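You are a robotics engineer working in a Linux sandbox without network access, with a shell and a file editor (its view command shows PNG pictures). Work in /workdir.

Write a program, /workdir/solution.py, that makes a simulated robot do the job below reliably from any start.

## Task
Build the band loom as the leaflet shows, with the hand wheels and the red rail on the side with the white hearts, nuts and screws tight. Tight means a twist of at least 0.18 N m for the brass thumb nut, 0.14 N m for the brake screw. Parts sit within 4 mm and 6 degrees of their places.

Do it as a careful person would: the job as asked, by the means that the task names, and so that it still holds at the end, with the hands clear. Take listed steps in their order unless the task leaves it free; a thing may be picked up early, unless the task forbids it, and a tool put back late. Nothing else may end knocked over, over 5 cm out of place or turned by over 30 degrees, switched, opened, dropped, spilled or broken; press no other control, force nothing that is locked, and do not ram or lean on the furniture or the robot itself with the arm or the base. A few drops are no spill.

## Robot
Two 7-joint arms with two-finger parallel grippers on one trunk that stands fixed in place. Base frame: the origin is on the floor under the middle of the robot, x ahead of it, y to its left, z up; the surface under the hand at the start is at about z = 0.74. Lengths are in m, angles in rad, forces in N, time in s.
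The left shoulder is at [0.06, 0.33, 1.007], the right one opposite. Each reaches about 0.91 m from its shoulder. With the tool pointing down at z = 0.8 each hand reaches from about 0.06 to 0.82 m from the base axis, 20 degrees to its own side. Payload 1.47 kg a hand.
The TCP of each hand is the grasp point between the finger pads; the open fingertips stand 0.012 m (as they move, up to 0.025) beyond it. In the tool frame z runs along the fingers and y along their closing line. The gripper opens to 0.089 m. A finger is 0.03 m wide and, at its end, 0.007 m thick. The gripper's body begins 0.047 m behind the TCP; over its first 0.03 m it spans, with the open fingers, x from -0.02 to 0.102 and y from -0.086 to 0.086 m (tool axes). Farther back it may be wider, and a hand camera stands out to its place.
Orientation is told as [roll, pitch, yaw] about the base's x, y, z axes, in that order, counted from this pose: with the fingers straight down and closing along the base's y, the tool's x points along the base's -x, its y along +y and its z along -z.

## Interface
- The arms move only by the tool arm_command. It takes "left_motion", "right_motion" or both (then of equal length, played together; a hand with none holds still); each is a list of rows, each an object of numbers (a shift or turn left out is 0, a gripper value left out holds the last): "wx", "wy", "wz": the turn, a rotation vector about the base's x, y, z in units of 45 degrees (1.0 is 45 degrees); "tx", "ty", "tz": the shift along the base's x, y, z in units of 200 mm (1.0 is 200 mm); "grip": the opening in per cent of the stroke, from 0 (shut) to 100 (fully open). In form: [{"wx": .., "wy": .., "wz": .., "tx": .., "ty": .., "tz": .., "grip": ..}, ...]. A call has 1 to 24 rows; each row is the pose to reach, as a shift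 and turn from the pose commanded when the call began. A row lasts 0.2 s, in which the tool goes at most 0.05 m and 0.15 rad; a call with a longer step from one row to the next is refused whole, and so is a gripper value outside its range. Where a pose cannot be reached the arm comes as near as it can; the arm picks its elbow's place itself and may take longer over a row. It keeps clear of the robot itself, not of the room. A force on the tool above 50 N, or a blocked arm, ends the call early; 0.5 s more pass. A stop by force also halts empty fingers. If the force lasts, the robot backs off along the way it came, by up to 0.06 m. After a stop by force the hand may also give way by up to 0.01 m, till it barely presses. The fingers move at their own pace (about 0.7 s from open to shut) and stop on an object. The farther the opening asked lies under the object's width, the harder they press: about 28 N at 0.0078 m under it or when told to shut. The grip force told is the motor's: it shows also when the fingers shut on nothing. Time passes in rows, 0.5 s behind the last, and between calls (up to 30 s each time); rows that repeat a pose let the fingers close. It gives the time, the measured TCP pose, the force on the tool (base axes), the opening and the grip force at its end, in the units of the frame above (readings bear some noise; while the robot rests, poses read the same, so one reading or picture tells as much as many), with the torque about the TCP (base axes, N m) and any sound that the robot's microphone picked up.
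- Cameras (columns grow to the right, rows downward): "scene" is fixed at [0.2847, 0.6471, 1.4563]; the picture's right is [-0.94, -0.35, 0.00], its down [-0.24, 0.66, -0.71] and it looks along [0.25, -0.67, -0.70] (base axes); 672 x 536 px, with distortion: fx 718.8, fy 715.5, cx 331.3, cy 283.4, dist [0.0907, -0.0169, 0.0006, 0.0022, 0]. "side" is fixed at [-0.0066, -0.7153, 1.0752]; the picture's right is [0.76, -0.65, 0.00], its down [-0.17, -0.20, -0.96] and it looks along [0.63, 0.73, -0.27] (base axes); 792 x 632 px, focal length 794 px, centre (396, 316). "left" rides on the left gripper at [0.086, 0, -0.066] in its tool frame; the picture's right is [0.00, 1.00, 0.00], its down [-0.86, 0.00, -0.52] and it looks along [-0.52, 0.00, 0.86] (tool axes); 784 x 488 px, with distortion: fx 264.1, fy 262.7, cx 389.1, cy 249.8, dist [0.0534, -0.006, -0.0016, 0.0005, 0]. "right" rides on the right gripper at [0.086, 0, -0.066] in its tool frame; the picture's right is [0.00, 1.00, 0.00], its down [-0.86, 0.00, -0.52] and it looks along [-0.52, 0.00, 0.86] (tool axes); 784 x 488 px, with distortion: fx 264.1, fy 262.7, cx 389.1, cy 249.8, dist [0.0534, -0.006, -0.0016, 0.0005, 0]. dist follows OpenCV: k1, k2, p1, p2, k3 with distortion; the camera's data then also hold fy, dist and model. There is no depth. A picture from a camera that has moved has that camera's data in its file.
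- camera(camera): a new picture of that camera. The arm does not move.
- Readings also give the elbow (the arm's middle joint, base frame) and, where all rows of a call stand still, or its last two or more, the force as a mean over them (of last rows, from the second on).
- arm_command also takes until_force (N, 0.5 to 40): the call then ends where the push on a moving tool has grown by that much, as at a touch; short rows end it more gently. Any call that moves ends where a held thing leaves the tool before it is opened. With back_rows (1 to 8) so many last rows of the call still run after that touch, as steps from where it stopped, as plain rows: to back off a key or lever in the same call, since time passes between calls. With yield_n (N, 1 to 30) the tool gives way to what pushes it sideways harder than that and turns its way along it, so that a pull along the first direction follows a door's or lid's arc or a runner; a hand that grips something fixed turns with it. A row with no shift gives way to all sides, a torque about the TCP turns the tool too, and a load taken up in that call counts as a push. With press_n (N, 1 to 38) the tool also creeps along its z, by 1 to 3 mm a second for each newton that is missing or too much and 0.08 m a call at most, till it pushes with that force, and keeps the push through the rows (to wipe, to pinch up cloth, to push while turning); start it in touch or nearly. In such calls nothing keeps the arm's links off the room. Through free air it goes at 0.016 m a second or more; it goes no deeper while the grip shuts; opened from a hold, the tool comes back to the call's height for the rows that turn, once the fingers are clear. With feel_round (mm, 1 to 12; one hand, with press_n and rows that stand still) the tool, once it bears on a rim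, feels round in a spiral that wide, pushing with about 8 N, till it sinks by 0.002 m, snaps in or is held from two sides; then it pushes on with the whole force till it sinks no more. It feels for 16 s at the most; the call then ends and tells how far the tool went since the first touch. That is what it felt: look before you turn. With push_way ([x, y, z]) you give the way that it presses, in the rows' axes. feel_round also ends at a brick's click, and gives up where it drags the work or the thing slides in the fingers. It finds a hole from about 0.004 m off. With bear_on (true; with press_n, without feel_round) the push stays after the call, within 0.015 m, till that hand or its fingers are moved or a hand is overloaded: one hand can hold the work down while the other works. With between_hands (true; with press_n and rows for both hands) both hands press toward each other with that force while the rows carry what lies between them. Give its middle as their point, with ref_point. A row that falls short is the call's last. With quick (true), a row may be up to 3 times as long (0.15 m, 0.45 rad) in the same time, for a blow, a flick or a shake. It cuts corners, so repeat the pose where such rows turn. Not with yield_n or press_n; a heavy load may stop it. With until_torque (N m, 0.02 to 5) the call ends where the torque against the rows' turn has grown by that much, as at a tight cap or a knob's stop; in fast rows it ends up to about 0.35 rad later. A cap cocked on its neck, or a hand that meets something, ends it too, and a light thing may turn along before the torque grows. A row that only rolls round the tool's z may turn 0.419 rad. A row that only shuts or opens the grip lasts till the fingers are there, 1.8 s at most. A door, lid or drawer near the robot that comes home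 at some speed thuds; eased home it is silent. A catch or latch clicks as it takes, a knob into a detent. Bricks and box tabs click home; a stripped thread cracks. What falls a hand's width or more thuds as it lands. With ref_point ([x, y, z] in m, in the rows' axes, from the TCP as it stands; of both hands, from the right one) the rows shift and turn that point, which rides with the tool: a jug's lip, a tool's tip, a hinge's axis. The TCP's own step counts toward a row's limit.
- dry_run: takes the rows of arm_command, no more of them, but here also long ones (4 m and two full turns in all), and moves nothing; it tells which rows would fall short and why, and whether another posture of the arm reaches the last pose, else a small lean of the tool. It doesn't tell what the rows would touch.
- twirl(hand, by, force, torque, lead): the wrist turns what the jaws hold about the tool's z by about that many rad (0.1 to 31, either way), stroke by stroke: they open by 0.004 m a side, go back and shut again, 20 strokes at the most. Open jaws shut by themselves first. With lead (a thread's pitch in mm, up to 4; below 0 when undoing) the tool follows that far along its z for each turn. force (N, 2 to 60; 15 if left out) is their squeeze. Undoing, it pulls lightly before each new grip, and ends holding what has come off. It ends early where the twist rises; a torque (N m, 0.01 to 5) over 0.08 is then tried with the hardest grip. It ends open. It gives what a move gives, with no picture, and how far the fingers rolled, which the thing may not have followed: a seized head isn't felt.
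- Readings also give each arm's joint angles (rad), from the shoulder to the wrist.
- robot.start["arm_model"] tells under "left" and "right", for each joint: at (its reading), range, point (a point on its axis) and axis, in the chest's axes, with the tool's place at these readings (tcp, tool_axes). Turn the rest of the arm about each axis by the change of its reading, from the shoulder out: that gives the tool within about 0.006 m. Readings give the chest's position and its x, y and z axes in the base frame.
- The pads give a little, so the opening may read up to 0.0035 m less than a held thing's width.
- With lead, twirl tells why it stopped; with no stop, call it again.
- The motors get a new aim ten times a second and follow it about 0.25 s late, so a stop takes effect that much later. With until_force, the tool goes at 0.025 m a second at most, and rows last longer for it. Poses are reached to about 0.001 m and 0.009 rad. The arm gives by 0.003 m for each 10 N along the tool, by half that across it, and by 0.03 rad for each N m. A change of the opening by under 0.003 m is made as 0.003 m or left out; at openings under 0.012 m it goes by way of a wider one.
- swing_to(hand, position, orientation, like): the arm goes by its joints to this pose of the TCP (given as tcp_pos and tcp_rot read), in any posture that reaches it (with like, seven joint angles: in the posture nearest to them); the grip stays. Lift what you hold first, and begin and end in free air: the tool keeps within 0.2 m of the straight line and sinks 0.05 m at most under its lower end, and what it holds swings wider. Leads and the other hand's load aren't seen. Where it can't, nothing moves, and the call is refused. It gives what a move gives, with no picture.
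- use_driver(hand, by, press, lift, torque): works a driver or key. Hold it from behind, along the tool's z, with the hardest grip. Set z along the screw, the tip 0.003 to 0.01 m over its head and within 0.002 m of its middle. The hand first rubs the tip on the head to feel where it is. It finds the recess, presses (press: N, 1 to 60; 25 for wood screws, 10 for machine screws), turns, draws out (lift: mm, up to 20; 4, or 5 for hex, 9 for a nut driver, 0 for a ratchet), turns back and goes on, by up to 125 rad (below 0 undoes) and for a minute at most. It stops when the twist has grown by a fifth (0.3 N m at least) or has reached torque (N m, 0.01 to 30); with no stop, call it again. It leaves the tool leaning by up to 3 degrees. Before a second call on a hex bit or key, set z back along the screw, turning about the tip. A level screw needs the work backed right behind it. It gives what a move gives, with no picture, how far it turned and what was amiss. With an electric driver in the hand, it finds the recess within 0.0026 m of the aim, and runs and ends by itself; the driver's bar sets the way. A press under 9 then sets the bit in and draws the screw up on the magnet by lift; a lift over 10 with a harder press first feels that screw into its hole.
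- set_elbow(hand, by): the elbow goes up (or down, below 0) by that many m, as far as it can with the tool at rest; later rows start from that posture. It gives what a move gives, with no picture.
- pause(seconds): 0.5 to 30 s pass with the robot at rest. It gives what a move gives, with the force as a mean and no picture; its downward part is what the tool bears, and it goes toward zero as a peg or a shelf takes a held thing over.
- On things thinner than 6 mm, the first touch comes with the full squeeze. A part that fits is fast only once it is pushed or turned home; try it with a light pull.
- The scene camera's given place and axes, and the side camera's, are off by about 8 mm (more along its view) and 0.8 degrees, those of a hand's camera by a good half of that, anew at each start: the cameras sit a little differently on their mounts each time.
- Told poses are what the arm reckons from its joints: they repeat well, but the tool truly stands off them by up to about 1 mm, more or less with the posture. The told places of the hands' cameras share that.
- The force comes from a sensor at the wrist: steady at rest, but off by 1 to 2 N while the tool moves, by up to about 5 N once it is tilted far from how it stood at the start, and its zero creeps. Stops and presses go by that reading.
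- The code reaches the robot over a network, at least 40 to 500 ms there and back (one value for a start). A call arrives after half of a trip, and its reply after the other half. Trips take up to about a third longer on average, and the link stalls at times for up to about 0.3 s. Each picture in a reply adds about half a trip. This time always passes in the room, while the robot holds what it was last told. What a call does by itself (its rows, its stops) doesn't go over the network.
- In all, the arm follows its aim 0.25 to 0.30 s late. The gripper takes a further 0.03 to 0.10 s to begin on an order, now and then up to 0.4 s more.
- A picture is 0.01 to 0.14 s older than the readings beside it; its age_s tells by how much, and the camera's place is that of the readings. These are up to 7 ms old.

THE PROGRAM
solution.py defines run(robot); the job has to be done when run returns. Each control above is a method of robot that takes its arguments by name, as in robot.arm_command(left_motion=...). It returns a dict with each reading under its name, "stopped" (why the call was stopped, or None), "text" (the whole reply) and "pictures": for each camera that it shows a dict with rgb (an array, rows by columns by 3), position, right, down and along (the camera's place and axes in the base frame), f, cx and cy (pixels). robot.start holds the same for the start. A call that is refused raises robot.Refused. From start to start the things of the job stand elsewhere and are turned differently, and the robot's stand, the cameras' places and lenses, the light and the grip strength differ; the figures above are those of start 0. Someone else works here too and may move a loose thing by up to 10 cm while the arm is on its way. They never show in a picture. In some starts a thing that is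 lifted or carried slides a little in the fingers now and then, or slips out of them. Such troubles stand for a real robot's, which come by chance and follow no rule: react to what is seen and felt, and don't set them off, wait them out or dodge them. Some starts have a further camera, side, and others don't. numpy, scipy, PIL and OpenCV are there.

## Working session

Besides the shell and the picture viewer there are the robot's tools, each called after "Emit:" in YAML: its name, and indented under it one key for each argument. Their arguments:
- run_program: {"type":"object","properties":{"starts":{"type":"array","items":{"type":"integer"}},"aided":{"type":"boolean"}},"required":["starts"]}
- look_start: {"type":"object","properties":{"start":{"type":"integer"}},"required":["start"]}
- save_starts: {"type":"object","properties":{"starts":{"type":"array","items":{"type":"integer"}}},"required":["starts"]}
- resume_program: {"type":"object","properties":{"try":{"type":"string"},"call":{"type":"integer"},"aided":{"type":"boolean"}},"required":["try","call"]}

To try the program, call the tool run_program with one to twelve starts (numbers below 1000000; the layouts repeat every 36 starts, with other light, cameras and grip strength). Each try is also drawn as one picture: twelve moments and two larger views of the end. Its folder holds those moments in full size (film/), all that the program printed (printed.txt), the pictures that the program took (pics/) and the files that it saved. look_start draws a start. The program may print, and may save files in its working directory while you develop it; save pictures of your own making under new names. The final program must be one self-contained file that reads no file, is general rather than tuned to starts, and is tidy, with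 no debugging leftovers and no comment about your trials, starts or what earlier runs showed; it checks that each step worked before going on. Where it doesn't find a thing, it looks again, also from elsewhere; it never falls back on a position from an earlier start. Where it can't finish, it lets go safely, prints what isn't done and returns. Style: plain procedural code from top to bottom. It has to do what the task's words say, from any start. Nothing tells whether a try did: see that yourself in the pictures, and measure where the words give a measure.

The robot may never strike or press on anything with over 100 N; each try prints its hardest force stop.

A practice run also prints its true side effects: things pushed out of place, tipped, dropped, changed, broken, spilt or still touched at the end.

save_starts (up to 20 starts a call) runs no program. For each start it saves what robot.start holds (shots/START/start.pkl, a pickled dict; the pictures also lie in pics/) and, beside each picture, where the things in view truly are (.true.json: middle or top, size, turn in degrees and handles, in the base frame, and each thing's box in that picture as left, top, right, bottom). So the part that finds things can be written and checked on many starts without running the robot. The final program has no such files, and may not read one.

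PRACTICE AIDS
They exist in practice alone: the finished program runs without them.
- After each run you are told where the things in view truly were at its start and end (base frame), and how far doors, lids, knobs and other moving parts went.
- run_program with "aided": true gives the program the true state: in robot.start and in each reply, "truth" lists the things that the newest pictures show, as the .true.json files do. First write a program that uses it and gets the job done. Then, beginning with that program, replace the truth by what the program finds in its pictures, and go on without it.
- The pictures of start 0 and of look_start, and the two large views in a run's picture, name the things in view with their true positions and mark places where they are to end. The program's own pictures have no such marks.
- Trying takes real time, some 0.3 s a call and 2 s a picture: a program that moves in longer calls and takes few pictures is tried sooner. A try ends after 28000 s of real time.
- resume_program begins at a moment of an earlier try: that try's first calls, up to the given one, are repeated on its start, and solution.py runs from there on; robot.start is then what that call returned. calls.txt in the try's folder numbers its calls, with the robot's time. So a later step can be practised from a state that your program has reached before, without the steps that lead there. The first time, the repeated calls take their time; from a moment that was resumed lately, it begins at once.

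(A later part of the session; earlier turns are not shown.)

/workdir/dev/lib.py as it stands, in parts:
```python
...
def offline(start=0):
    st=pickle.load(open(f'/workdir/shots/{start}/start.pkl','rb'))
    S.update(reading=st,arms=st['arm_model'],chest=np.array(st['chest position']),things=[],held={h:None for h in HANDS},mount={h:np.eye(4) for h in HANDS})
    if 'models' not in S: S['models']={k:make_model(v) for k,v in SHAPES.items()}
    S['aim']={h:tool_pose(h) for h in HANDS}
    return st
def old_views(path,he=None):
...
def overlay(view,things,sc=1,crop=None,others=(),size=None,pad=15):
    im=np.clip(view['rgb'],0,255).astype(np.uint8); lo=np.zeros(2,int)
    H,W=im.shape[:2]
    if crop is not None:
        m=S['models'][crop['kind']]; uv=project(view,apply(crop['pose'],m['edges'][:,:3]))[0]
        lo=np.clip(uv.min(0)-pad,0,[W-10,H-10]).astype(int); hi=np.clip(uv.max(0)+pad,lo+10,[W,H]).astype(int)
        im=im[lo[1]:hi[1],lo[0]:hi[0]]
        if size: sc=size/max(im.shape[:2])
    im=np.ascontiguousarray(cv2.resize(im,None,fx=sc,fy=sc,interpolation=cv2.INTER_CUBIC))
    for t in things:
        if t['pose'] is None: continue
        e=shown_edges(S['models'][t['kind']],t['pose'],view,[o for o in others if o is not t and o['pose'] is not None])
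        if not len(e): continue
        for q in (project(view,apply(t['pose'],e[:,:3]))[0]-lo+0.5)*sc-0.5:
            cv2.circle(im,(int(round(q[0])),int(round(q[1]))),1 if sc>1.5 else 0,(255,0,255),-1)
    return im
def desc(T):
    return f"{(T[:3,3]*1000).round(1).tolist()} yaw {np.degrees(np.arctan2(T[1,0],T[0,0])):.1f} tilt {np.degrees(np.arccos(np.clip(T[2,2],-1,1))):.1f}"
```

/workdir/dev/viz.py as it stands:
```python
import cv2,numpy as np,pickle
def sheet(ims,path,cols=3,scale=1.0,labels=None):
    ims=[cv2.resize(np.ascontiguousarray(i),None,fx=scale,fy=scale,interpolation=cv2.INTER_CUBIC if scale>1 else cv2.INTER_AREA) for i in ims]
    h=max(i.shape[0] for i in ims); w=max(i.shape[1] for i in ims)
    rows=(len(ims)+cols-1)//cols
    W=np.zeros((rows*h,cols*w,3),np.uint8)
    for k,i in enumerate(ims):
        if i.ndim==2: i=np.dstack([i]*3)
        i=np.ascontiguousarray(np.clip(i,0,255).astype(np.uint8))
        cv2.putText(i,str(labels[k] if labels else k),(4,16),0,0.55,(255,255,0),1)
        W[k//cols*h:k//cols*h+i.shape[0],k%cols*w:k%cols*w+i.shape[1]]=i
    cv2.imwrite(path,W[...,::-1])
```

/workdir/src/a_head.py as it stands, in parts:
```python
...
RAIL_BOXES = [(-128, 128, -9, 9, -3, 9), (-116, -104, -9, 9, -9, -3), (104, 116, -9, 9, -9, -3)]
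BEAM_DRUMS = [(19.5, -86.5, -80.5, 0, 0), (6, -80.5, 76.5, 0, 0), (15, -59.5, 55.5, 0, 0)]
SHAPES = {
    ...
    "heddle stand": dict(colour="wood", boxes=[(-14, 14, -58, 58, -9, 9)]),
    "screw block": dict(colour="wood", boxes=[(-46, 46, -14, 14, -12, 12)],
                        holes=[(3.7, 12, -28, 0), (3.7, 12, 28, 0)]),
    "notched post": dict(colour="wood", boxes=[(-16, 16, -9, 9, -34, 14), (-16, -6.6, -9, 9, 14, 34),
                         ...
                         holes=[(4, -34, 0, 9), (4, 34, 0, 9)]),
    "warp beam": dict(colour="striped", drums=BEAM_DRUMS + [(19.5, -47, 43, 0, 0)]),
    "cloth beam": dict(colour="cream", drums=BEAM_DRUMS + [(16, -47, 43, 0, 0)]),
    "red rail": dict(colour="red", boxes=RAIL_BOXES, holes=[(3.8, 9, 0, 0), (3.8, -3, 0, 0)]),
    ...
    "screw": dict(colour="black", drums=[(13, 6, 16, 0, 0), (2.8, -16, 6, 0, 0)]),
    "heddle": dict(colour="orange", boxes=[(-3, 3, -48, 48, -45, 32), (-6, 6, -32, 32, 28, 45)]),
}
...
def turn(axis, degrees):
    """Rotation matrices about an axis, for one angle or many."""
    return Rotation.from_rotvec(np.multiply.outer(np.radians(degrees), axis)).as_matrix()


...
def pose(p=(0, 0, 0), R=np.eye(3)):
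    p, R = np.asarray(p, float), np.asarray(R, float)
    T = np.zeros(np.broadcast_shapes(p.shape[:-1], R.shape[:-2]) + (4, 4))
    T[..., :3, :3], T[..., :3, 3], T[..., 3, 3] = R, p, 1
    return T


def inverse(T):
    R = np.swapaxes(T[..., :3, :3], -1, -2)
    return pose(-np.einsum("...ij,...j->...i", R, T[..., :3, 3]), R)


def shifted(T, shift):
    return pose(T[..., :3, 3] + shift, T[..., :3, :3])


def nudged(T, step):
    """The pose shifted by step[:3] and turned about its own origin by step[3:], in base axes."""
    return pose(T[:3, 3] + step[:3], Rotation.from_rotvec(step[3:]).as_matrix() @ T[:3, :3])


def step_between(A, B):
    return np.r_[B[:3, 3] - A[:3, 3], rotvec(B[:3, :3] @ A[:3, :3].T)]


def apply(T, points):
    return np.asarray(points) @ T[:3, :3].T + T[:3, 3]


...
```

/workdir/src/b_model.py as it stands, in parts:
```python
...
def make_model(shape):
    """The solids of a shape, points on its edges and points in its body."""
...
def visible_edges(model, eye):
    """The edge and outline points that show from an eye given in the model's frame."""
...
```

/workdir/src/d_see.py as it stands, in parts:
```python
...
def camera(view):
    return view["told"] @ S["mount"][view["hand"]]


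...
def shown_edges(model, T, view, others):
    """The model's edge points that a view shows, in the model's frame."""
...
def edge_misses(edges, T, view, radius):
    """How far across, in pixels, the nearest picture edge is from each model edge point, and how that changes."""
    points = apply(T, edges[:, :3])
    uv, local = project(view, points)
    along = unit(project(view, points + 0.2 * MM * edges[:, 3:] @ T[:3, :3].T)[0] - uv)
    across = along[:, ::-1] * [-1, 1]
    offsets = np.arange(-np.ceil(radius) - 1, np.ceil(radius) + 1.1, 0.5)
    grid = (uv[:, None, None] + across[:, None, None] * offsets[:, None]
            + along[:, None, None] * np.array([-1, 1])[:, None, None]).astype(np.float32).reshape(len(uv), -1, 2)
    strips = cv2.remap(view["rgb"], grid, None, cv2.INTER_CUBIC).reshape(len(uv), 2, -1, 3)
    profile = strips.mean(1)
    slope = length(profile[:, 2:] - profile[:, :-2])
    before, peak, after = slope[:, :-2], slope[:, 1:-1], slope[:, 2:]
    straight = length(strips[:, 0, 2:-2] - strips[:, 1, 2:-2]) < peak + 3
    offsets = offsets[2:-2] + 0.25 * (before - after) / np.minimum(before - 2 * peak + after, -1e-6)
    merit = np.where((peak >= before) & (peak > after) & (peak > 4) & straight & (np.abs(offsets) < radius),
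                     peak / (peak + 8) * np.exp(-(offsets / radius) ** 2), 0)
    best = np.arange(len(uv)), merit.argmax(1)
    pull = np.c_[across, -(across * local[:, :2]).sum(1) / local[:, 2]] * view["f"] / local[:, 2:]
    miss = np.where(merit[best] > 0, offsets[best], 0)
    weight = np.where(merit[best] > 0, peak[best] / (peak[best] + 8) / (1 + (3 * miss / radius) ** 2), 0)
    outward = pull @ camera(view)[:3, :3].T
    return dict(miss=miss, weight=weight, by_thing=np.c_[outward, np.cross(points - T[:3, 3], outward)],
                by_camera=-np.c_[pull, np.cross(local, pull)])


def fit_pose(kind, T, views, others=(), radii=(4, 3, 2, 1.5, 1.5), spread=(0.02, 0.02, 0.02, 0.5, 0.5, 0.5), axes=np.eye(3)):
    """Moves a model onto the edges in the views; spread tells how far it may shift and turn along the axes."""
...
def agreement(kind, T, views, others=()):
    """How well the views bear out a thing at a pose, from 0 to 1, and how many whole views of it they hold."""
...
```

View /workdir/pics/a.png

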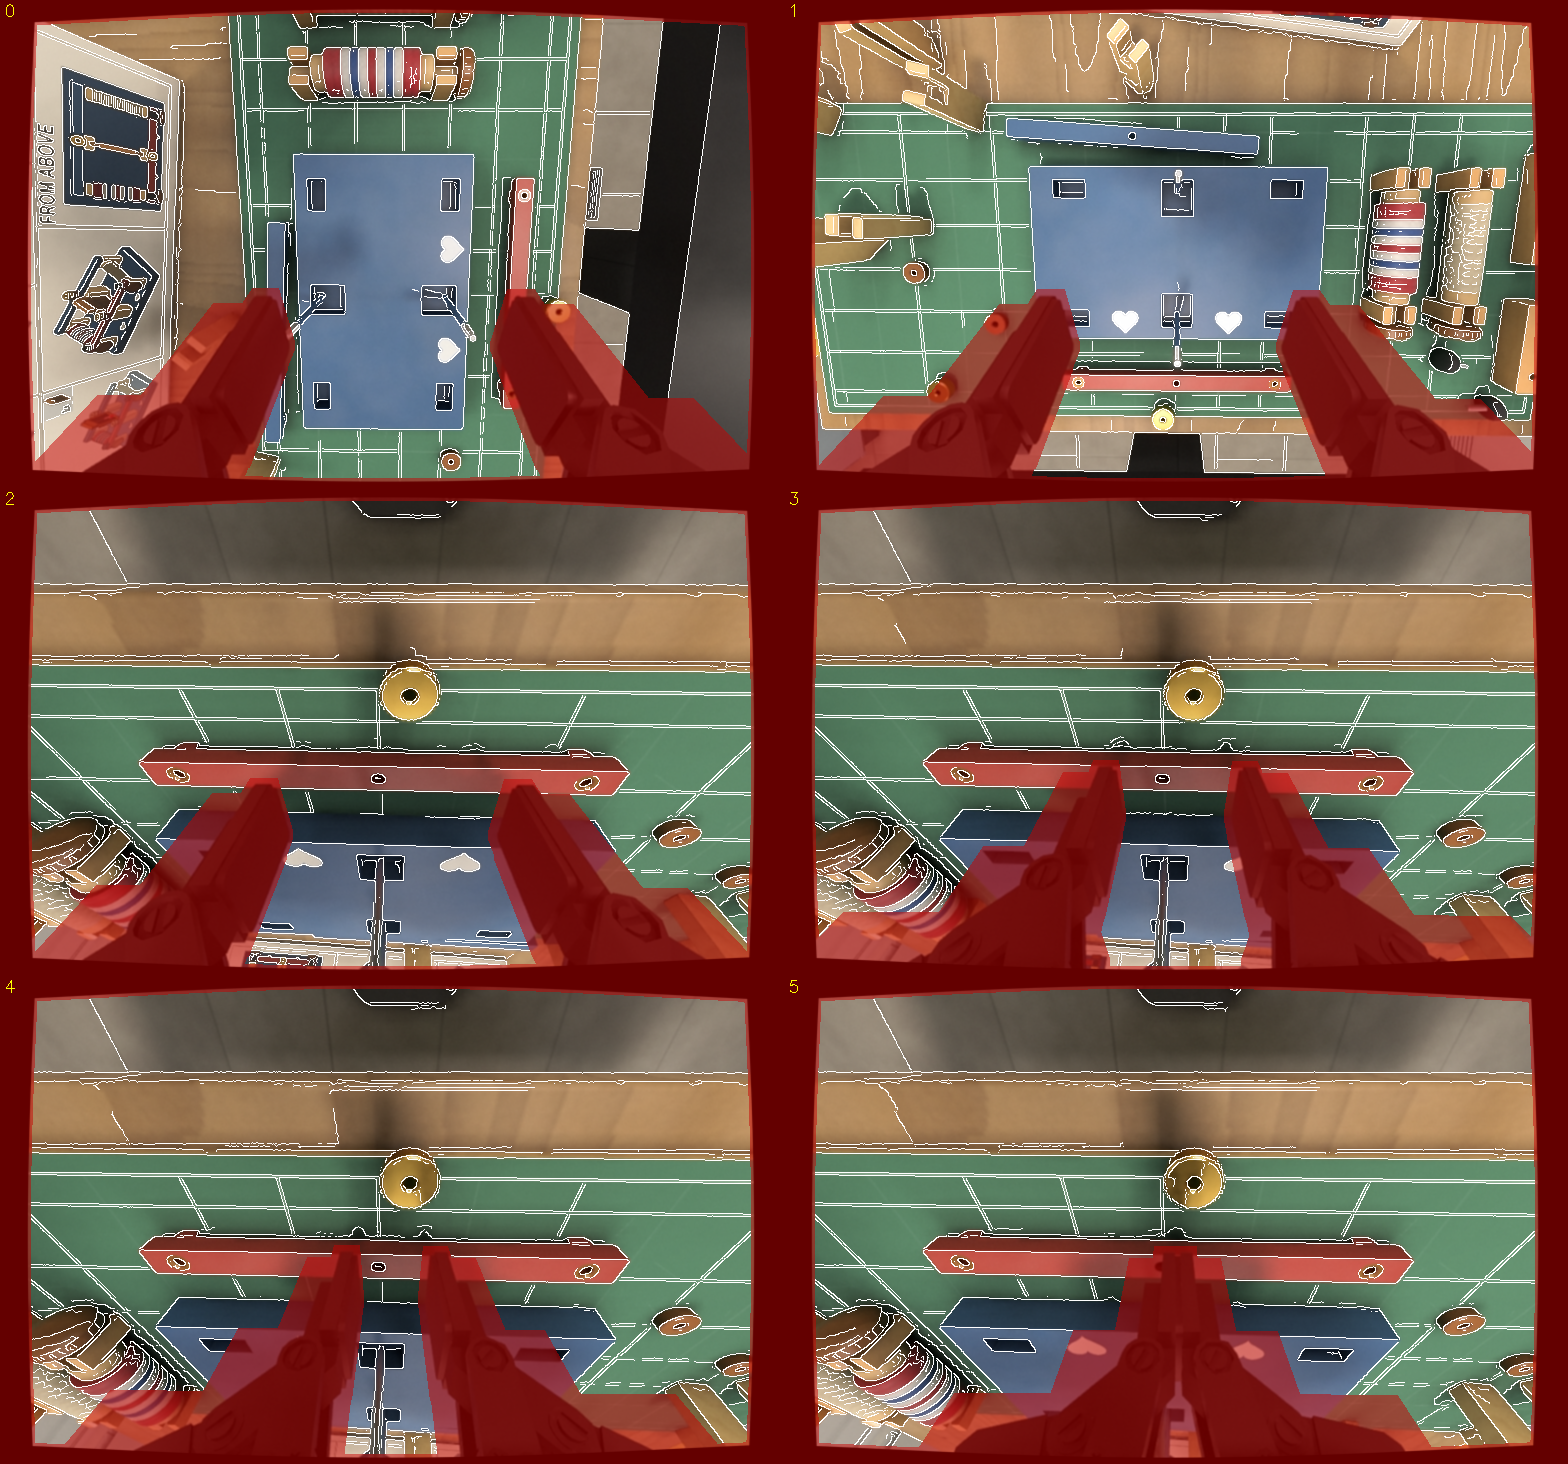

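```bash
cd /workdir/dev; cat > t2.py <<'E'
from lib import *
offline()
V=old_views('/workdir/runs/005_start0/shots.pkl','/workdir/dev/he0r.npy')[:21]
B=np.array([0.5094,-0.0204,0])
th=[dict(kind='base',pose=pose(B+[0,0,0.77])),
 dict(kind='warp beam',pose=pose(B+[0.002,-0.225,0.77],turn(Y,90))),
 dict(kind='cloth beam',pose=pose(B+[0.002,-0.295,0.77],turn(Y,90))),
 dict(kind='cradle',pose=pose(B+[0.0,-0.225,0.766])),
 dict(kind='cradle',pose=pose(B+[0.0,-0.295,0.766])),
 dict(kind='heddle',pose=pose(B+[0.05,-0.385,0.796],turn(Z,-90))),
 dict(kind='heddle stand',pose=pose(B+[0.05,-0.385,0.757],turn(Z,-90))),
 dict(kind='screw block',pose=pose(B+[-0.1,-0.38,0.76])),
]
pickle.dump(th,open('th0.pkl','wb'))
ims=[]
for k,vs in ((1,(11,12,13,17)),(2,(11,12,16,18)),(5,(11,12,14,15)),(7,(14,15,16,17))):
    for i in vs:
        ims.append(overlay(V[i],th,crop=th[k],others=th,size=470,pad=25))
sheet(ims,'/workdir/pics/a.png',4)
E
python3 t2.py
```

```text
(no output)
```

View /workdir/pics/a.png

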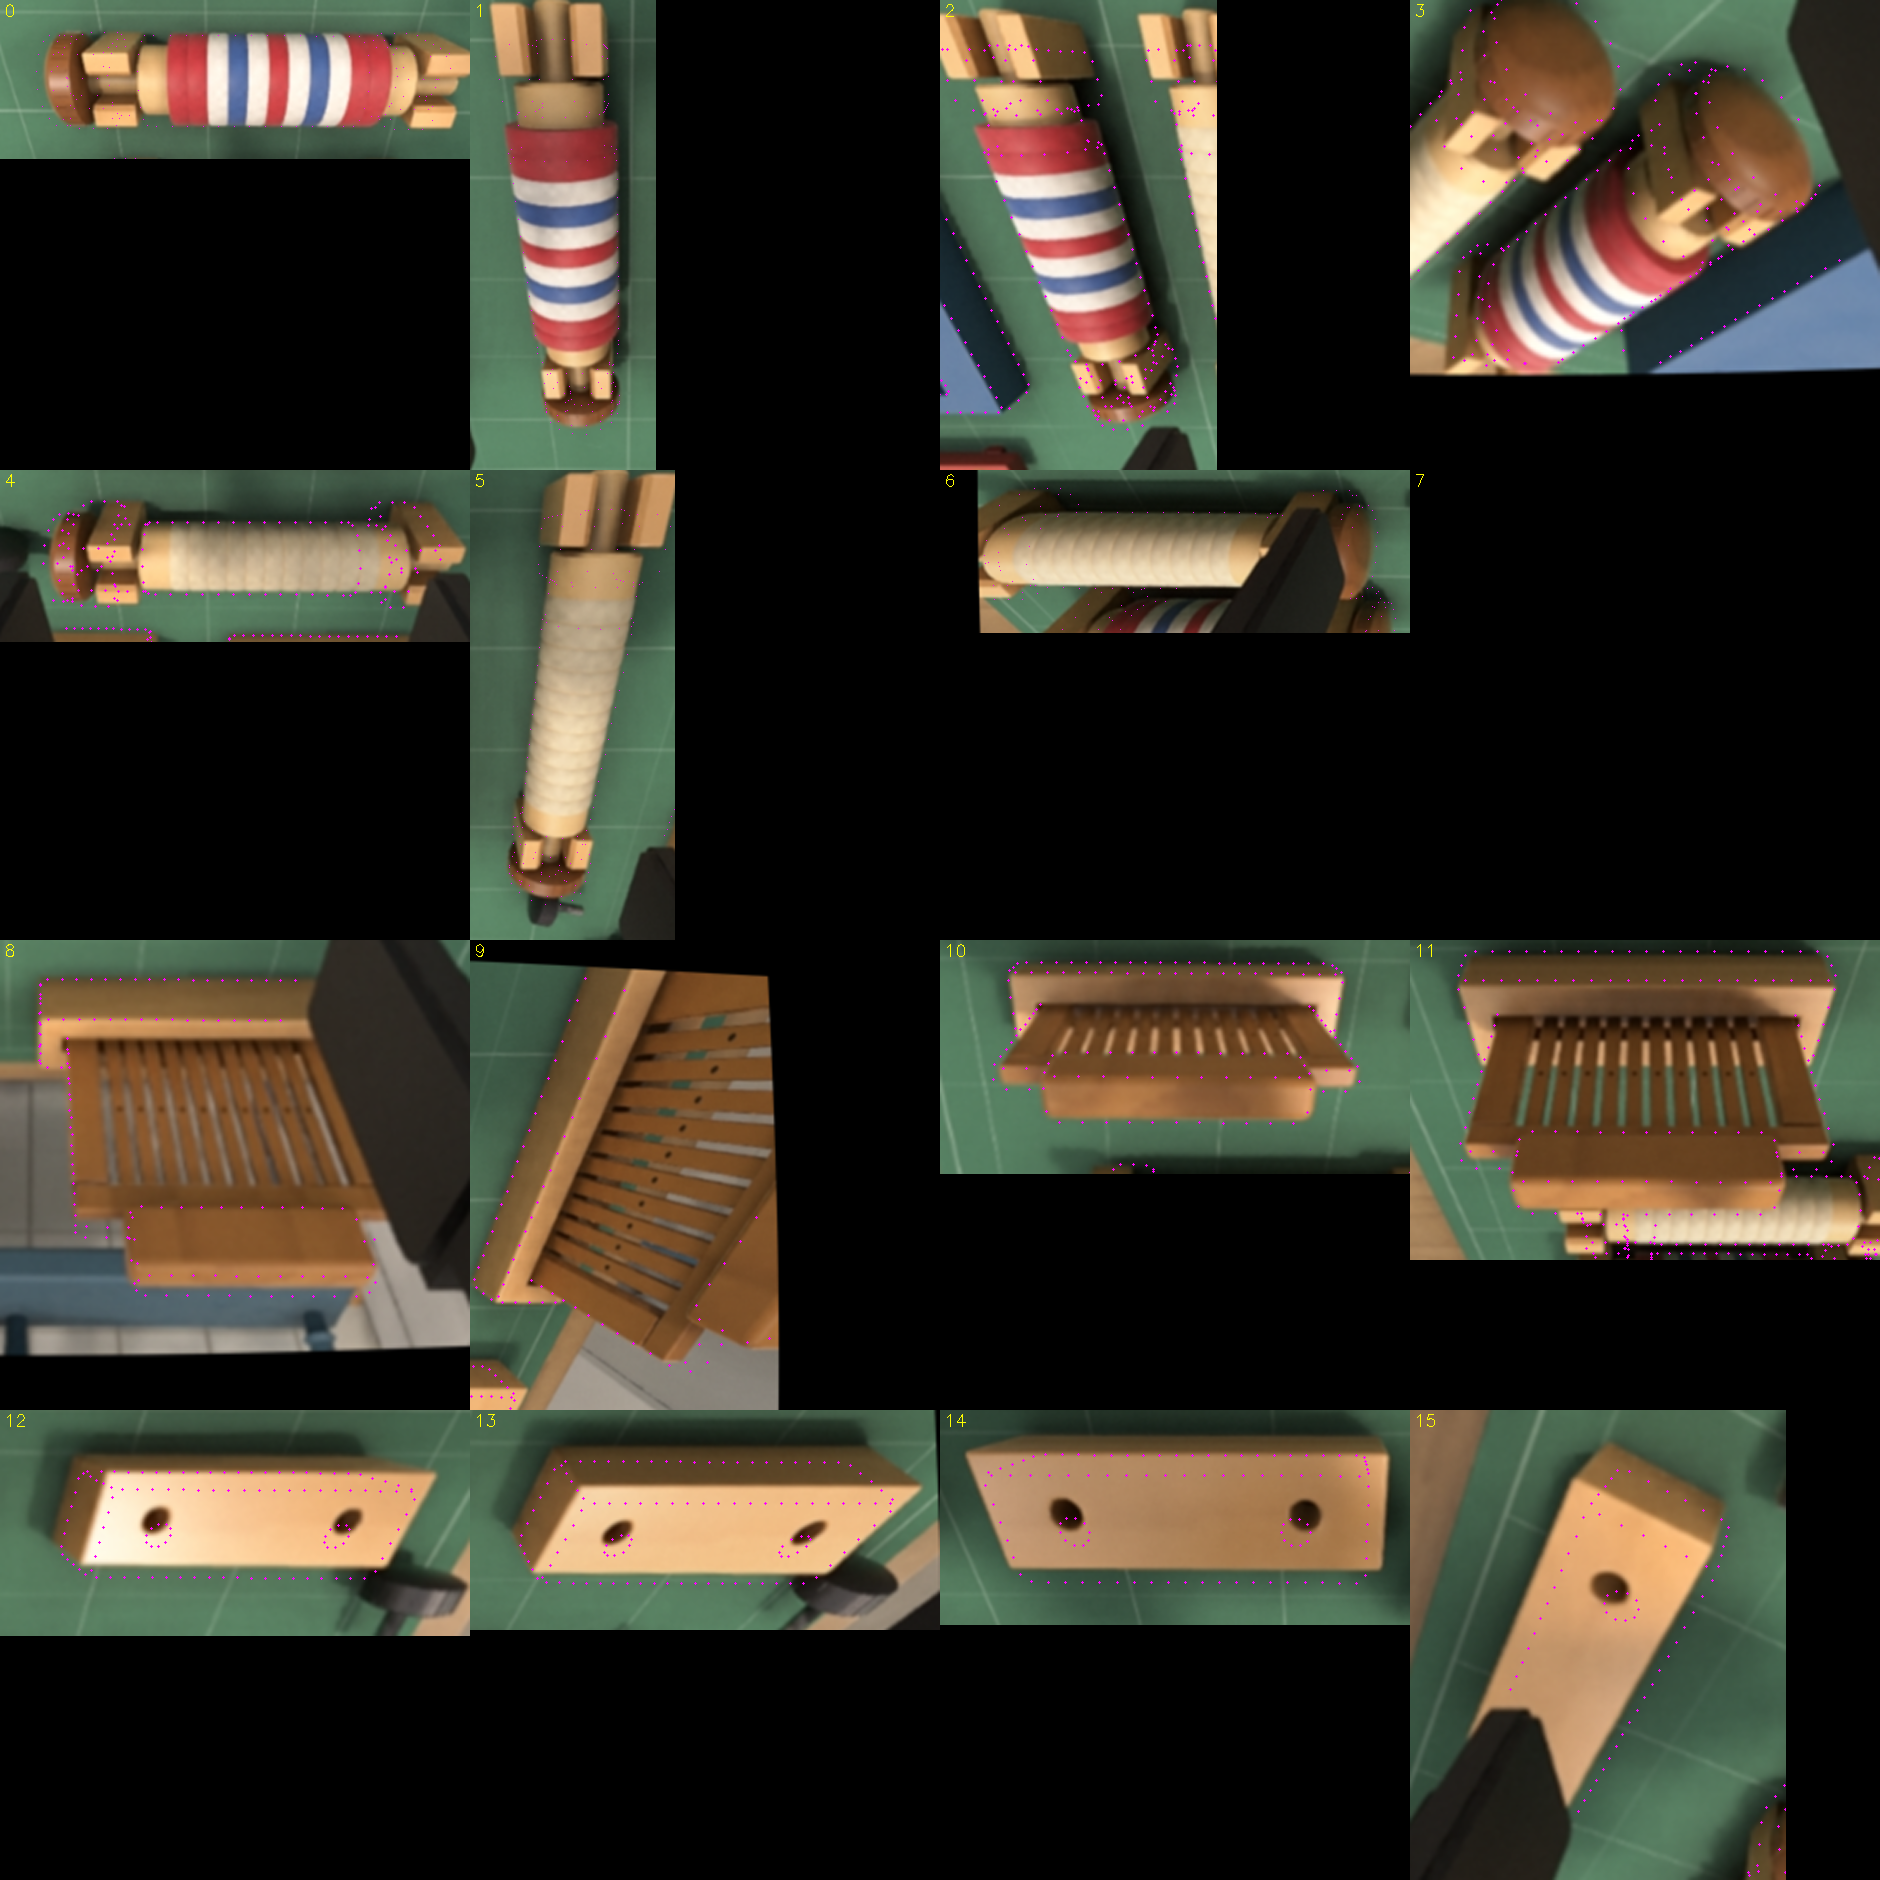

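```bash
cd /workdir/dev; cat > dims.py <<'E'
from lib import *
from scipy.spatial import cKDTree
def fitdims(kind,fn,p0,insts,radii=(8,6,4,3,2,2,1.5,1.5),sp=(0.02,0.02,0.02,.002,.002,.3),psig=3.0):
    """insts: list of (thing, views, others)"""
    names=list(p0); p=np.array([p0[k] for k in names],float); P0=p.copy(); n=len(p)
    starts=[t['pose'].copy() for t,_,_ in insts]
    for r in radii:
        m=S['models'][kind]=make_model(fn(**dict(zip(names,p))))
        ms=[make_model(fn(**dict(zip(names,p+0.003*np.eye(n)[k])))) for k in range(n)]
        N=n+6*len(insts); H=np.zeros((N,N)); g=np.zeros(N); H[:n,:n]=np.eye(n)/psig**2; g[:n]=(P0-p)/psig**2
        res=[]
        for i,(t,views,others) in enumerate(insts):
            T=t['pose']; s=slice(n+6*i,n+6*i+6); pr=np.diag(1/np.square(sp)); H[s,s]+=pr; g[s]+=pr@step_between(T,starts[i])
            for v in views:
                e=shown_edges(m,T,v,[o for o in others if o is not t])
                if len(e)<6: continue
                eye=apply(inverse(T),camera(v)[:3,3]); E=edge_misses(e,T,v,r); J=np.zeros((len(e),N)); J[:,s]=E['by_thing']
                for k in range(n):
                    e2=visible_edges(ms[k],eye); d,j=cKDTree(e2*[1,1,1,1e-3,1e-3,1e-3]).query(e*[1,1,1,1e-3,1e-3,1e-3])
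                    dp=(e2[j,:3]-e[:,:3])/0.003*(d<2e-5)[:,None]
                    J[:,k]=((dp@T[:3,:3].T)*E['by_thing'][:,:3]).sum(1)
                H+=J.T*E['weight']@J; g+=J.T*E['weight']@E['miss']; res.append(np.abs(E['miss'][E['weight']>0]))
        x=np.linalg.solve(H,g); p+=x[:n]
        for i,(t,_,_) in enumerate(insts): t['pose']=nudged(t['pose'],x[n+6*i:n+6*i+6])
    sd=np.sqrt(np.diag(np.linalg.inv(H)))[:n]
    S['models'][kind]=make_model(fn(**dict(zip(names,p))))
    print(kind,' '.join(f"{k}={a:.2f}({b:.2f})" for k,a,b in zip(names,p,sd)),'med',np.median(np.concatenate(res)).round(2))
    for t,vs,o in insts[:4]: print('   ',desc(t['pose']),np.round(agreement(kind,t['pose'],vs,[q for q in o if q is not t]),2))
    return dict(zip(names,p))
E
cat > t3.py <<'E'
from dims import *
offline()
V=old_views('/workdir/runs/005_start0/shots.pkl','/workdir/dev/he0r.npy')[:21]
th=pickle.load(open('th0.pkl','rb'))
B=np.array([0.5094,-0.0204,0])
th[1]['pose']=pose(B+[0.002,-0.225,0.77],turn(Y,90)); 
th[3]['pose']=pose(B+[0.007,-0.225,0.766]); th[4]['pose']=pose(B+[0.007,-0.295,0.766])
W=[V[i] for i in (1,3,4,10,11,12,13,14,16,17)]
def cr(a,w,l,n,top,bot): return dict(colour='wood',boxes=[(x-w,x+w,*r) for x in(-a,a) for r in((-l,l,-18,bot),(-l,-n,bot,top),(n,l,bot,top))])
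def beam(r0,a,b,rp,e,rc,c0,c1,rw,w0,w1): return dict(colour='striped',drums=[(r0,a,b,0,0),(rp,b,e,0,0),(rc,c0,c1,0,0),(rw,w0,w1,0,0)])
for it in range(2):
  fitdims('cradle',cr,dict(a=68,w=9,l=16,n=6.6,top=18,bot=-2),[(th[3],W,th),(th[4],W,th)],sp=(.02,.02,1e-5,.002,.002,.3))
  p=dict(r0=19.5,a=-84,b=-74,rp=6,e=86.5,rc=15,c0=-53,c1=63,rw=19.5,w0=-41,w1=51)
  fitdims('warp beam',beam,p,[(th[1],W,th)],sp=(1e-5,.02,.02,.002,.01,.01))
  fitdims('cloth beam',lambda **k:dict(beam(**k),colour='cream'),dict(p,rw=16),[(th[2],W,th)],sp=(1e-5,.02,.02,.002,.01,.01))
th[7]['pose']=pose(B+[-0.1,-0.385,0.76])
fitdims('screw block',lambda a,b,h,r,x:dict(colour='wood',boxes=[(-a,a,-b,b,-12,h)],holes=[(r,h,-x,0),(r,h,x,0)]),dict(a=50,b=15,h=12,r=3.7,x=28),[(th[7],W+[V[15]],th)],sp=(.02,.02,1e-5,.002,.002,.3))
fitdims('heddle stand',lambda a,b,h:dict(colour='wood',boxes=[(-a,a,-b,b,-9,h)]),dict(a=14,b=58,h=9),[(th[6],W+[V[15]],th)],sp=(.02,.02,1e-5,.002,.002,.3))
fitdims('heddle',lambda t,w,h,t2,w2,h2,top:dict(colour='orange',boxes=[(-t,t,-w,w,-45,h),(-t2,t2,-w2,w2,h2,top)]),dict(t=3,w=48,h=32,t2=6,w2=32,h2=28,top=45),[(th[5],W+[V[15]],th)],sp=(.02,.02,1e-5,.05,.05,.3))
ims=[]
for k,vs in ((1,(11,12,13,17)),(2,(11,12,16,14)),(5,(11,12,14,15)),(7,(14,15,16,17))):
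    for i in vs:
        ims.append(overlay(V[i],th,crop=th[k],others=th,size=470,pad=10))
sheet(ims,'/workdir/pics/a.png',4)
E
sed -i 's/1 if sc>1.5 else 0/1 if sc>1.1 else 0/' lib.py; python3 t3.py
```

```text
cradle a=67.87(0.05) w=8.93(0.05) l=15.80(0.05) n=5.97(0.12) top=16.63(0.09) bot=-1.30(1.34) med 0.32
    [519.2, -245.0, 766.0] yaw -0.1 tilt 0.0 [0.72 6.83]
    [519.1, -314.9, 766.0] yaw -0.1 tilt 0.0 [0.75 5.95]
warp beam r0=19.65(0.13) a=-82.44(0.20) b=-73.95(0.15) rp=5.78(0.16) e=86.65(0.16) rc=14.91(0.12) c0=-48.49(0.18) c1=64.08(0.13) rw=19.94(0.06) w0=-40.47(0.50) w1=51.69(0.13) med 0.32
    [511.4, -245.1, 769.0] yaw 180.0 tilt 90.1 [0.68 7.97]
cloth beam r0=19.69(0.14) a=-82.48(0.21) b=-73.92(0.17) rp=5.86(0.16) e=86.53(0.17) rc=14.94(0.13) c0=-48.57(0.22) c1=64.08(0.14) rw=15.33(0.06) w0=-48.25(0.22) w1=51.28(0.26) med 0.3
    [511.4, -315.0, 769.0] yaw -0.0 tilt 90.0 [0.75 7.58]
cradle a=67.87(0.05) w=8.94(0.05) l=15.79(0.05) n=5.92(0.10) top=16.57(0.09) bot=-2.00(3.00) med 0.33
    [519.2, -245.1, 766.0] yaw -0.1 tilt 0.1 [0.72 7.1 ]
    [519.1, -314.9, 766.0] yaw -0.1 tilt 0.0 [0.74 6.13]
warp beam r0=19.67(0.13) a=-82.44(0.20) b=-73.96(0.16) rp=5.78(0.16) e=86.64(0.16) rc=14.91(0.11) c0=-48.50(0.18) c1=64.08(0.13) rw=19.93(0.06) w0=-35.91(0.16) w1=51.70(0.13) med 0.31
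    [511.4, -245.1, 768.9] yaw 180.0 tilt 90.1 [0.73 7.98]
cloth beam r0=19.70(0.14) a=-82.47(0.21) b=-73.91(0.16) rp=5.87(0.16) e=86.53(0.17) rc=14.94(0.13) c0=-48.56(0.22) c1=64.08(0.15) rw=15.33(0.06) w0=-48.24(0.22) w1=51.27(0.27) med 0.31
    [511.4, -315.0, 769.0] yaw -0.0 tilt 90.0 [0.75 7.59]
screw block a=49.91(0.08) b=14.82(0.04) h=10.71(0.07) r=3.77(0.08) x=29.98(0.11) med 0.35
    [409.2, -404.5, 760.0] yaw -0.1 tilt 0.1 [0.85 7.99]
heddle stand a=13.74(0.06) b=57.92(0.11) h=9.17(0.13) med 0.28
    [559.0, -404.7, 757.0] yaw -89.9 tilt 0.0 [0.84 4.92]
heddle t=2.60(0.12) w=47.59(0.12) h=28.24(0.21) t2=5.60(0.09) w2=33.04(0.13) h2=28.17(0.17) top=43.11(0.13) med 0.34
    [559.1, -404.8, 796.0] yaw -90.2 tilt 0.3 [0.7  4.15]
```

View /workdir/pics/a.png

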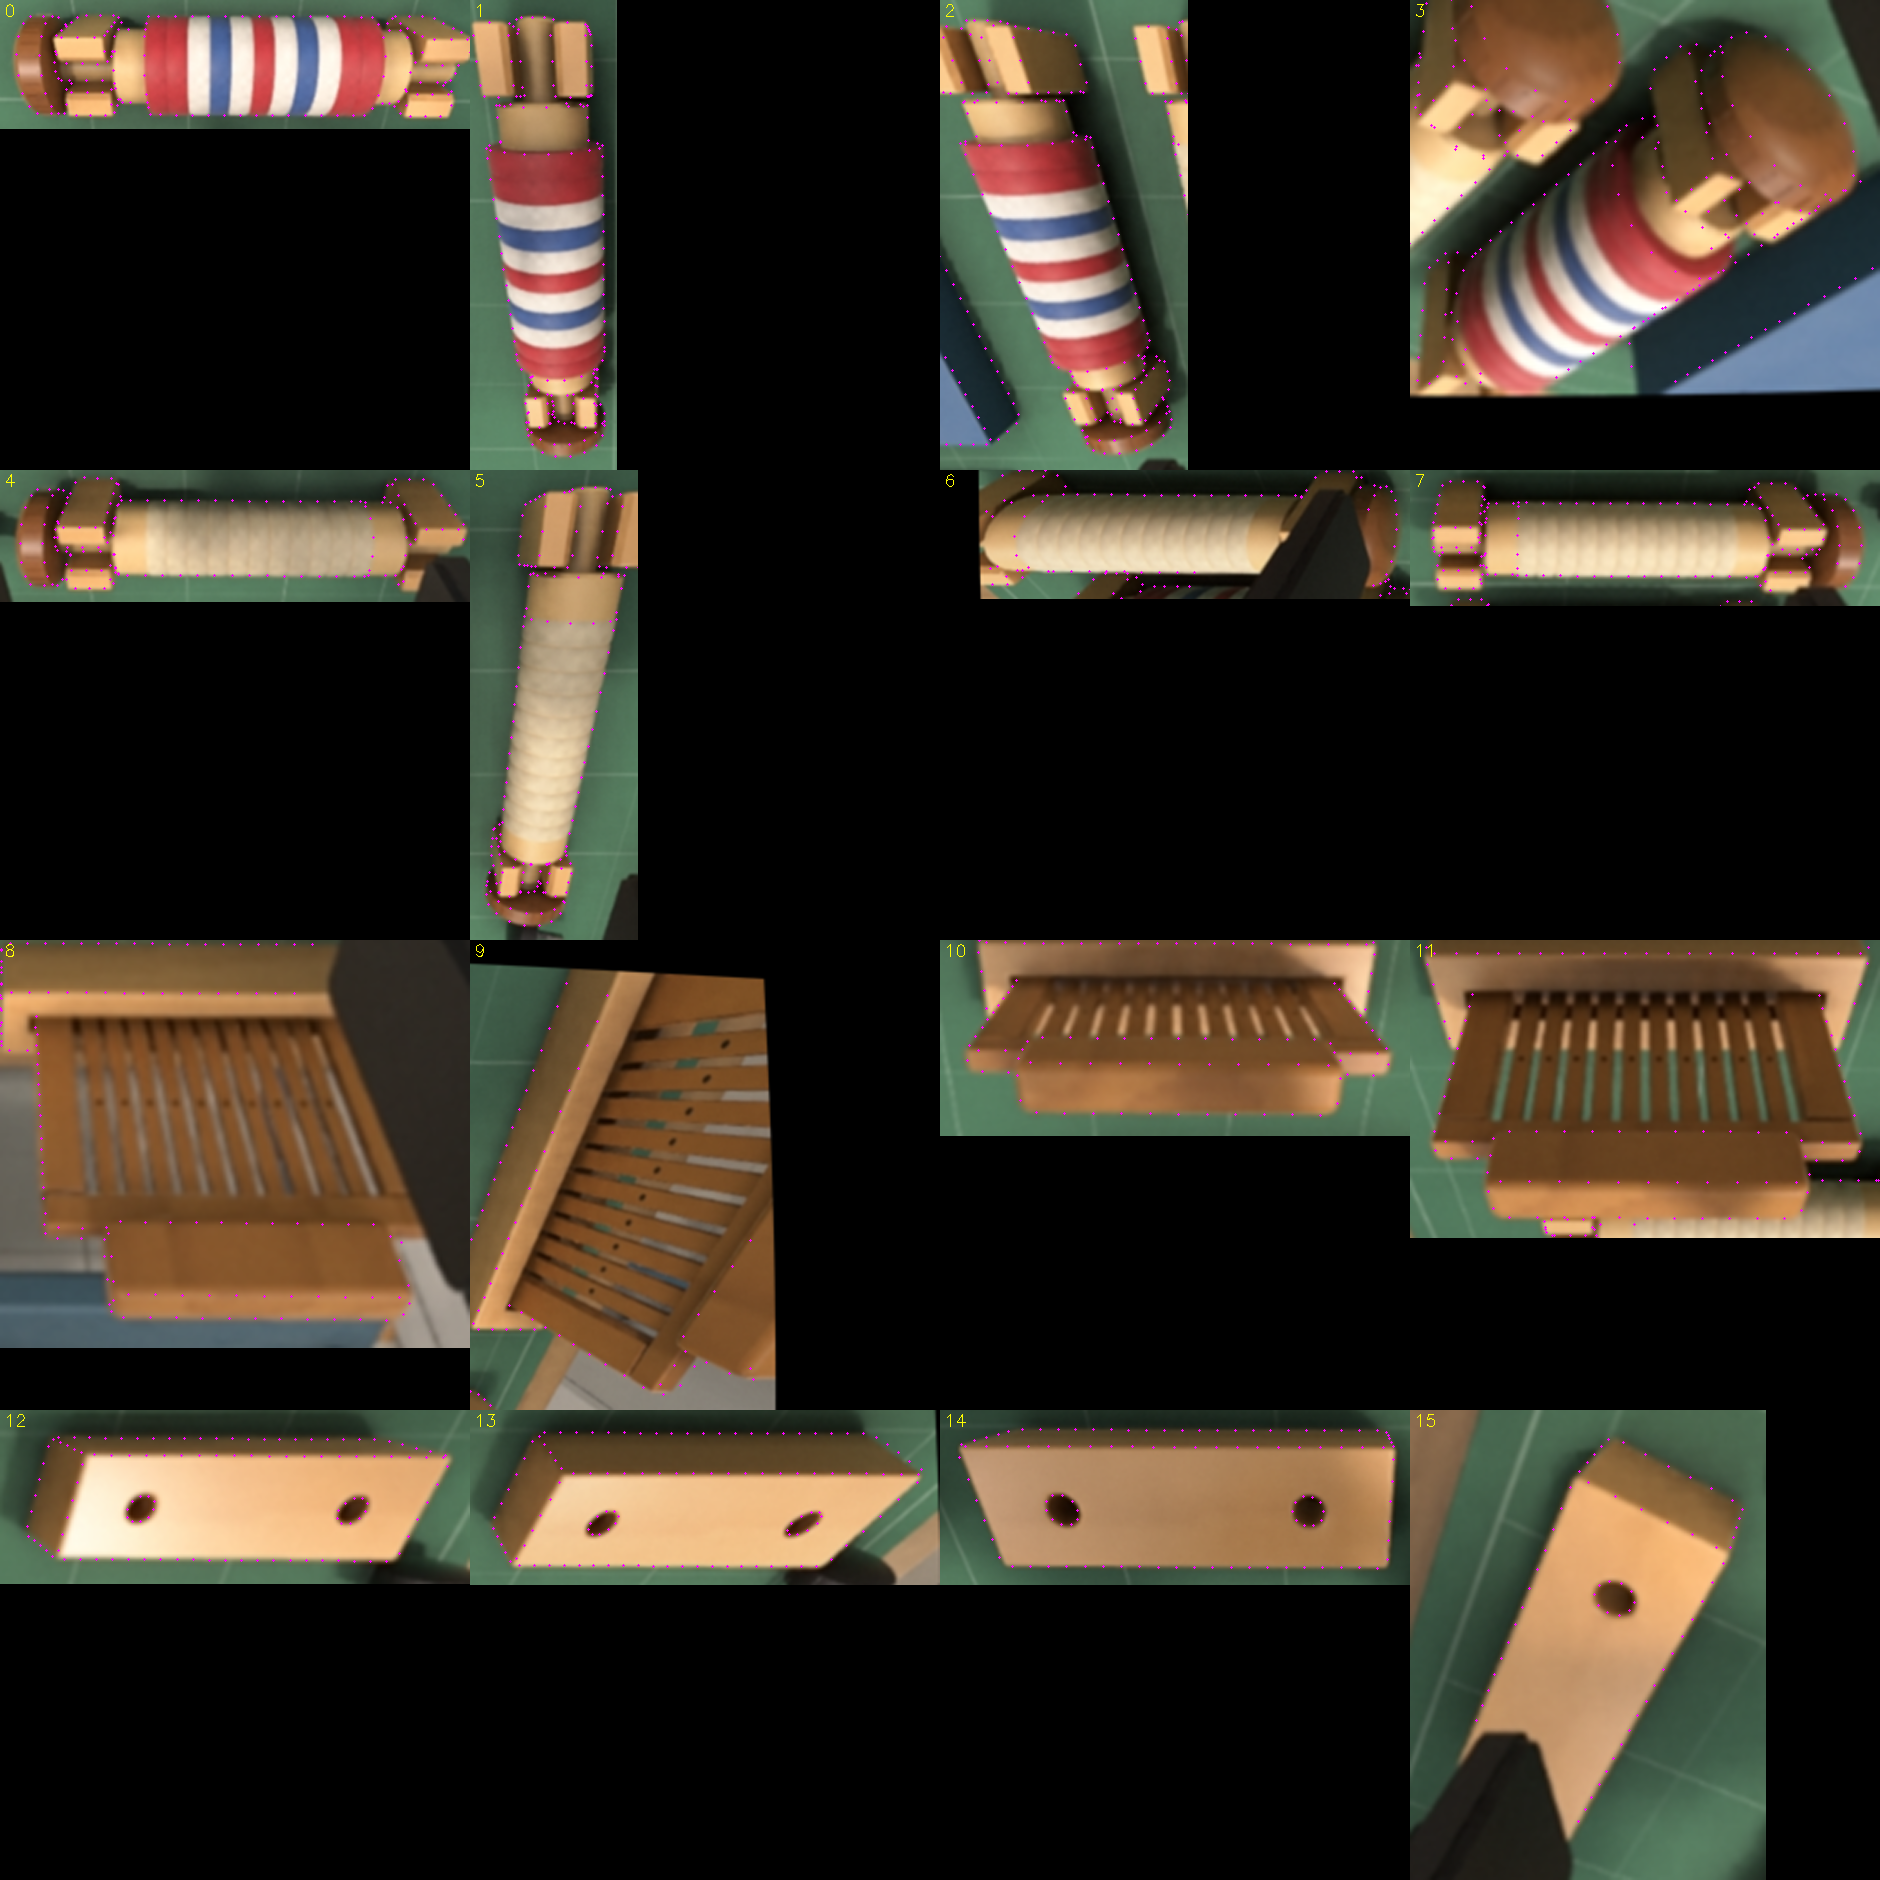

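```bash
cd /workdir; python3 - <<'E'
p='src/a_head.py'; s=open(p).read()
s=s.replace('BEAM_DRUMS = [(19.5, -86.5, -80.5, 0, 0), (6, -80.5, 76.5, 0, 0), (15, -59.5, 55.5, 0, 0)]','BEAM_DRUMS = [(19.8, -90.5, -82, 0, 0), (6, -82, 79, 0, 0), (15, -56, 56, 0, 0)]')
s=s.replace('''drums=BEAM_DRUMS + [(19.5, -47, 43, 0, 0)]),''','''drums=BEAM_DRUMS + [(20, -44, 44, 0, 0)],
                      holes=[(20, z, 0, 0) for z in range(-28, 29, 8)]),''')
s=s.replace('(16, -47, 43, 0, 0)','(15.4, -44, 44, 0, 0)')
s=s.replace('''boxes=[(-46, 46, -14, 14, -12, 12)],
                        holes=[(3.7, 12, -28, 0), (3.7, 12, 28, 0)]),''','''boxes=[(-50, 50, -15, 15, -12, 12)],
                        holes=[(3.8, 12, -30, 0), (3.8, 12, 30, 0)]),''')
s=s.replace('boxes=[(-3, 3, -48, 48, -45, 32), (-6, 6, -32, 32, 28, 45)]','boxes=[(-2.8, 2.8, -48, 48, -45, 29), (-5.8, 5.8, -33, 33, 29, 44.5)]')
open(p,'w').write(s)
E
cd dev; cat > t4.py <<'E'
from dims import *
offline()
V=old_views('/workdir/runs/005_start0/shots.pkl','/workdir/dev/he0r.npy')[:22]
B=np.array([0.5094,-0.0204,0])
def T(k,p,R=np.eye(3)): return dict(kind=k,pose=pose(p,R))
th=[T('base',B+[0,0,.77]),T('red rail',(.365,-.02,.757),turn(Z,90)),T('blue rail',(.631,.026,.757),turn(Z,86)),T('nut',(.317,-.005,.755)),T('nut',(.348,.255,.755)),
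 T('washer',(.428,.187,.752)),T('washer',(.487,.274,.752)),T('screw',(.389,-.33,.761),turn(Z,-70)@turn(X,90)),T('mat',B+[-.02,0,.748])]
for t in th: t['pose']=shifted(t['pose'],[-.0005,0,-.0005])
def rail(l,w,b,lx,lw,r): return dict(colour='red',boxes=[(-l,l,-w,w,b,9),(-lx-lw,-lx+lw,-w,w,-9,b),(lx-lw,lx+lw,-w,w,-9,b)],holes=[(r,9,0,0)])
fitdims('red rail',rail,dict(l=128,w=9,b=-3,lx=110,lw=6,r=3.8),[(th[1],V,th)],radii=(3,3,2,2,1.5))
fitdims('blue rail',lambda **k:dict(rail(**k),colour='blue'),dict(l=128,w=9,b=-3,lx=110,lw=6,r=3.8),[(th[2],V,th)],radii=(3,3,2,2,1.5))
fitdims('nut',lambda r,h,q:dict(colour='brass',drums=[(r,-h,h,0,0)],holes=[(q,h,0,0)]),dict(r=13,h=7,q=3.5),[(th[3],V,th),(th[4],V,th)],radii=(3,3,2,2,1.5))
fitdims('washer',lambda r,h,q:dict(colour='brown',drums=[(r,-h,h,0,0)],holes=[(q,h,0,0)]),dict(r=12,h=4,q=4),[(th[5],V,th),(th[6],V,th)],radii=(3,3,2,2,1.5))
best=max((agreement('screw',P,V[10:18])[0],k,P) for k,P in enumerate(fit_pose('screw',pose((.389,-.33,.760),turn(Z,a)@turn(X,90)),V[10:18]) for a in (-70,110,20,-160)))
print(best[:2],desc(best[2])); th[7]['pose']=best[2]
fitdims('screw',lambda r,h,q,e:dict(colour='black',drums=[(r,h,16,0,0),(q,e,h,0,0)]),dict(r=13,h=6,q=2.8,e=-16),[(th[7],V[10:18],th)],radii=(3,3,2,2,1.5),sp=(.02,.02,.02,.3,.3,.3))
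fitdims('mat',lambda a,b:dict(colour='green',boxes=[(-a,a,-b,b,-8,0)]),dict(a=180,b=425),[(th[8],V,th)],radii=(10,8,5,3,3,2,2,1.5))
ims=[]
for k,vs in ((1,(8,18,19,20)),(3,(8,18,20,21)),(5,(3,8,9,21)),(7,(11,15,16,17))):
    for i in vs:
        ims.append(overlay(V[i],th,crop=th[k],others=th,size=470,pad=10))
sheet(ims,'/workdir/pics/a.png',4)
E
python3 t4.py
```

```text
red rail l=127.47(0.12) w=9.00(0.04) b=-2.45(0.09) lx=109.40(0.29) lw=5.25(0.29) r=3.48(0.14) med 0.31
    [364.8, -20.0, 756.6] yaw 89.9 tilt 0.1 [ 0.8  15.24]
blue rail l=127.40(0.14) w=8.84(0.04) b=-2.34(0.20) lx=110.95(1.24) lw=4.62(1.24) r=3.68(0.11) med 0.23
    [630.2, 25.6, 755.4] yaw 86.2 tilt 0.0 [ 0.78 10.31]
nut r=12.74(0.09) h=7.15(0.10) q=3.00(0.11) med 0.53
    [317.0, -4.7, 753.9] yaw 0.1 tilt 0.0 [ 0.56 13.39]
    [348.2, 254.8, 753.3] yaw 0.0 tilt 0.0 [0.59 5.34]
washer r=11.39(0.06) h=3.59(0.11) q=3.61(0.13) med 0.38
    [427.7, 186.4, 751.4] yaw -0.0 tilt 0.0 [ 0.66 10.97]
    [486.7, 272.3, 751.7] yaw 0.0 tilt 0.0 [0.63 6.73]
(np.float64(0.16207817153817458), 3) [388.8, -330.4, 760.0] yaw -164.2 tilt 90.6
screw r=12.54(0.23) h=4.86(0.34) q=2.43(0.21) e=-15.80(0.76) med 0.65
    [388.8, -330.0, 760.3] yaw -170.8 tilt 93.1 [0.22 7.7 ]
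mat a=179.46(0.05) b=424.31(0.16) med 0.35
    [489.6, -21.6, 746.8] yaw -0.1 tilt 0.1 [0.69 8.39]
```

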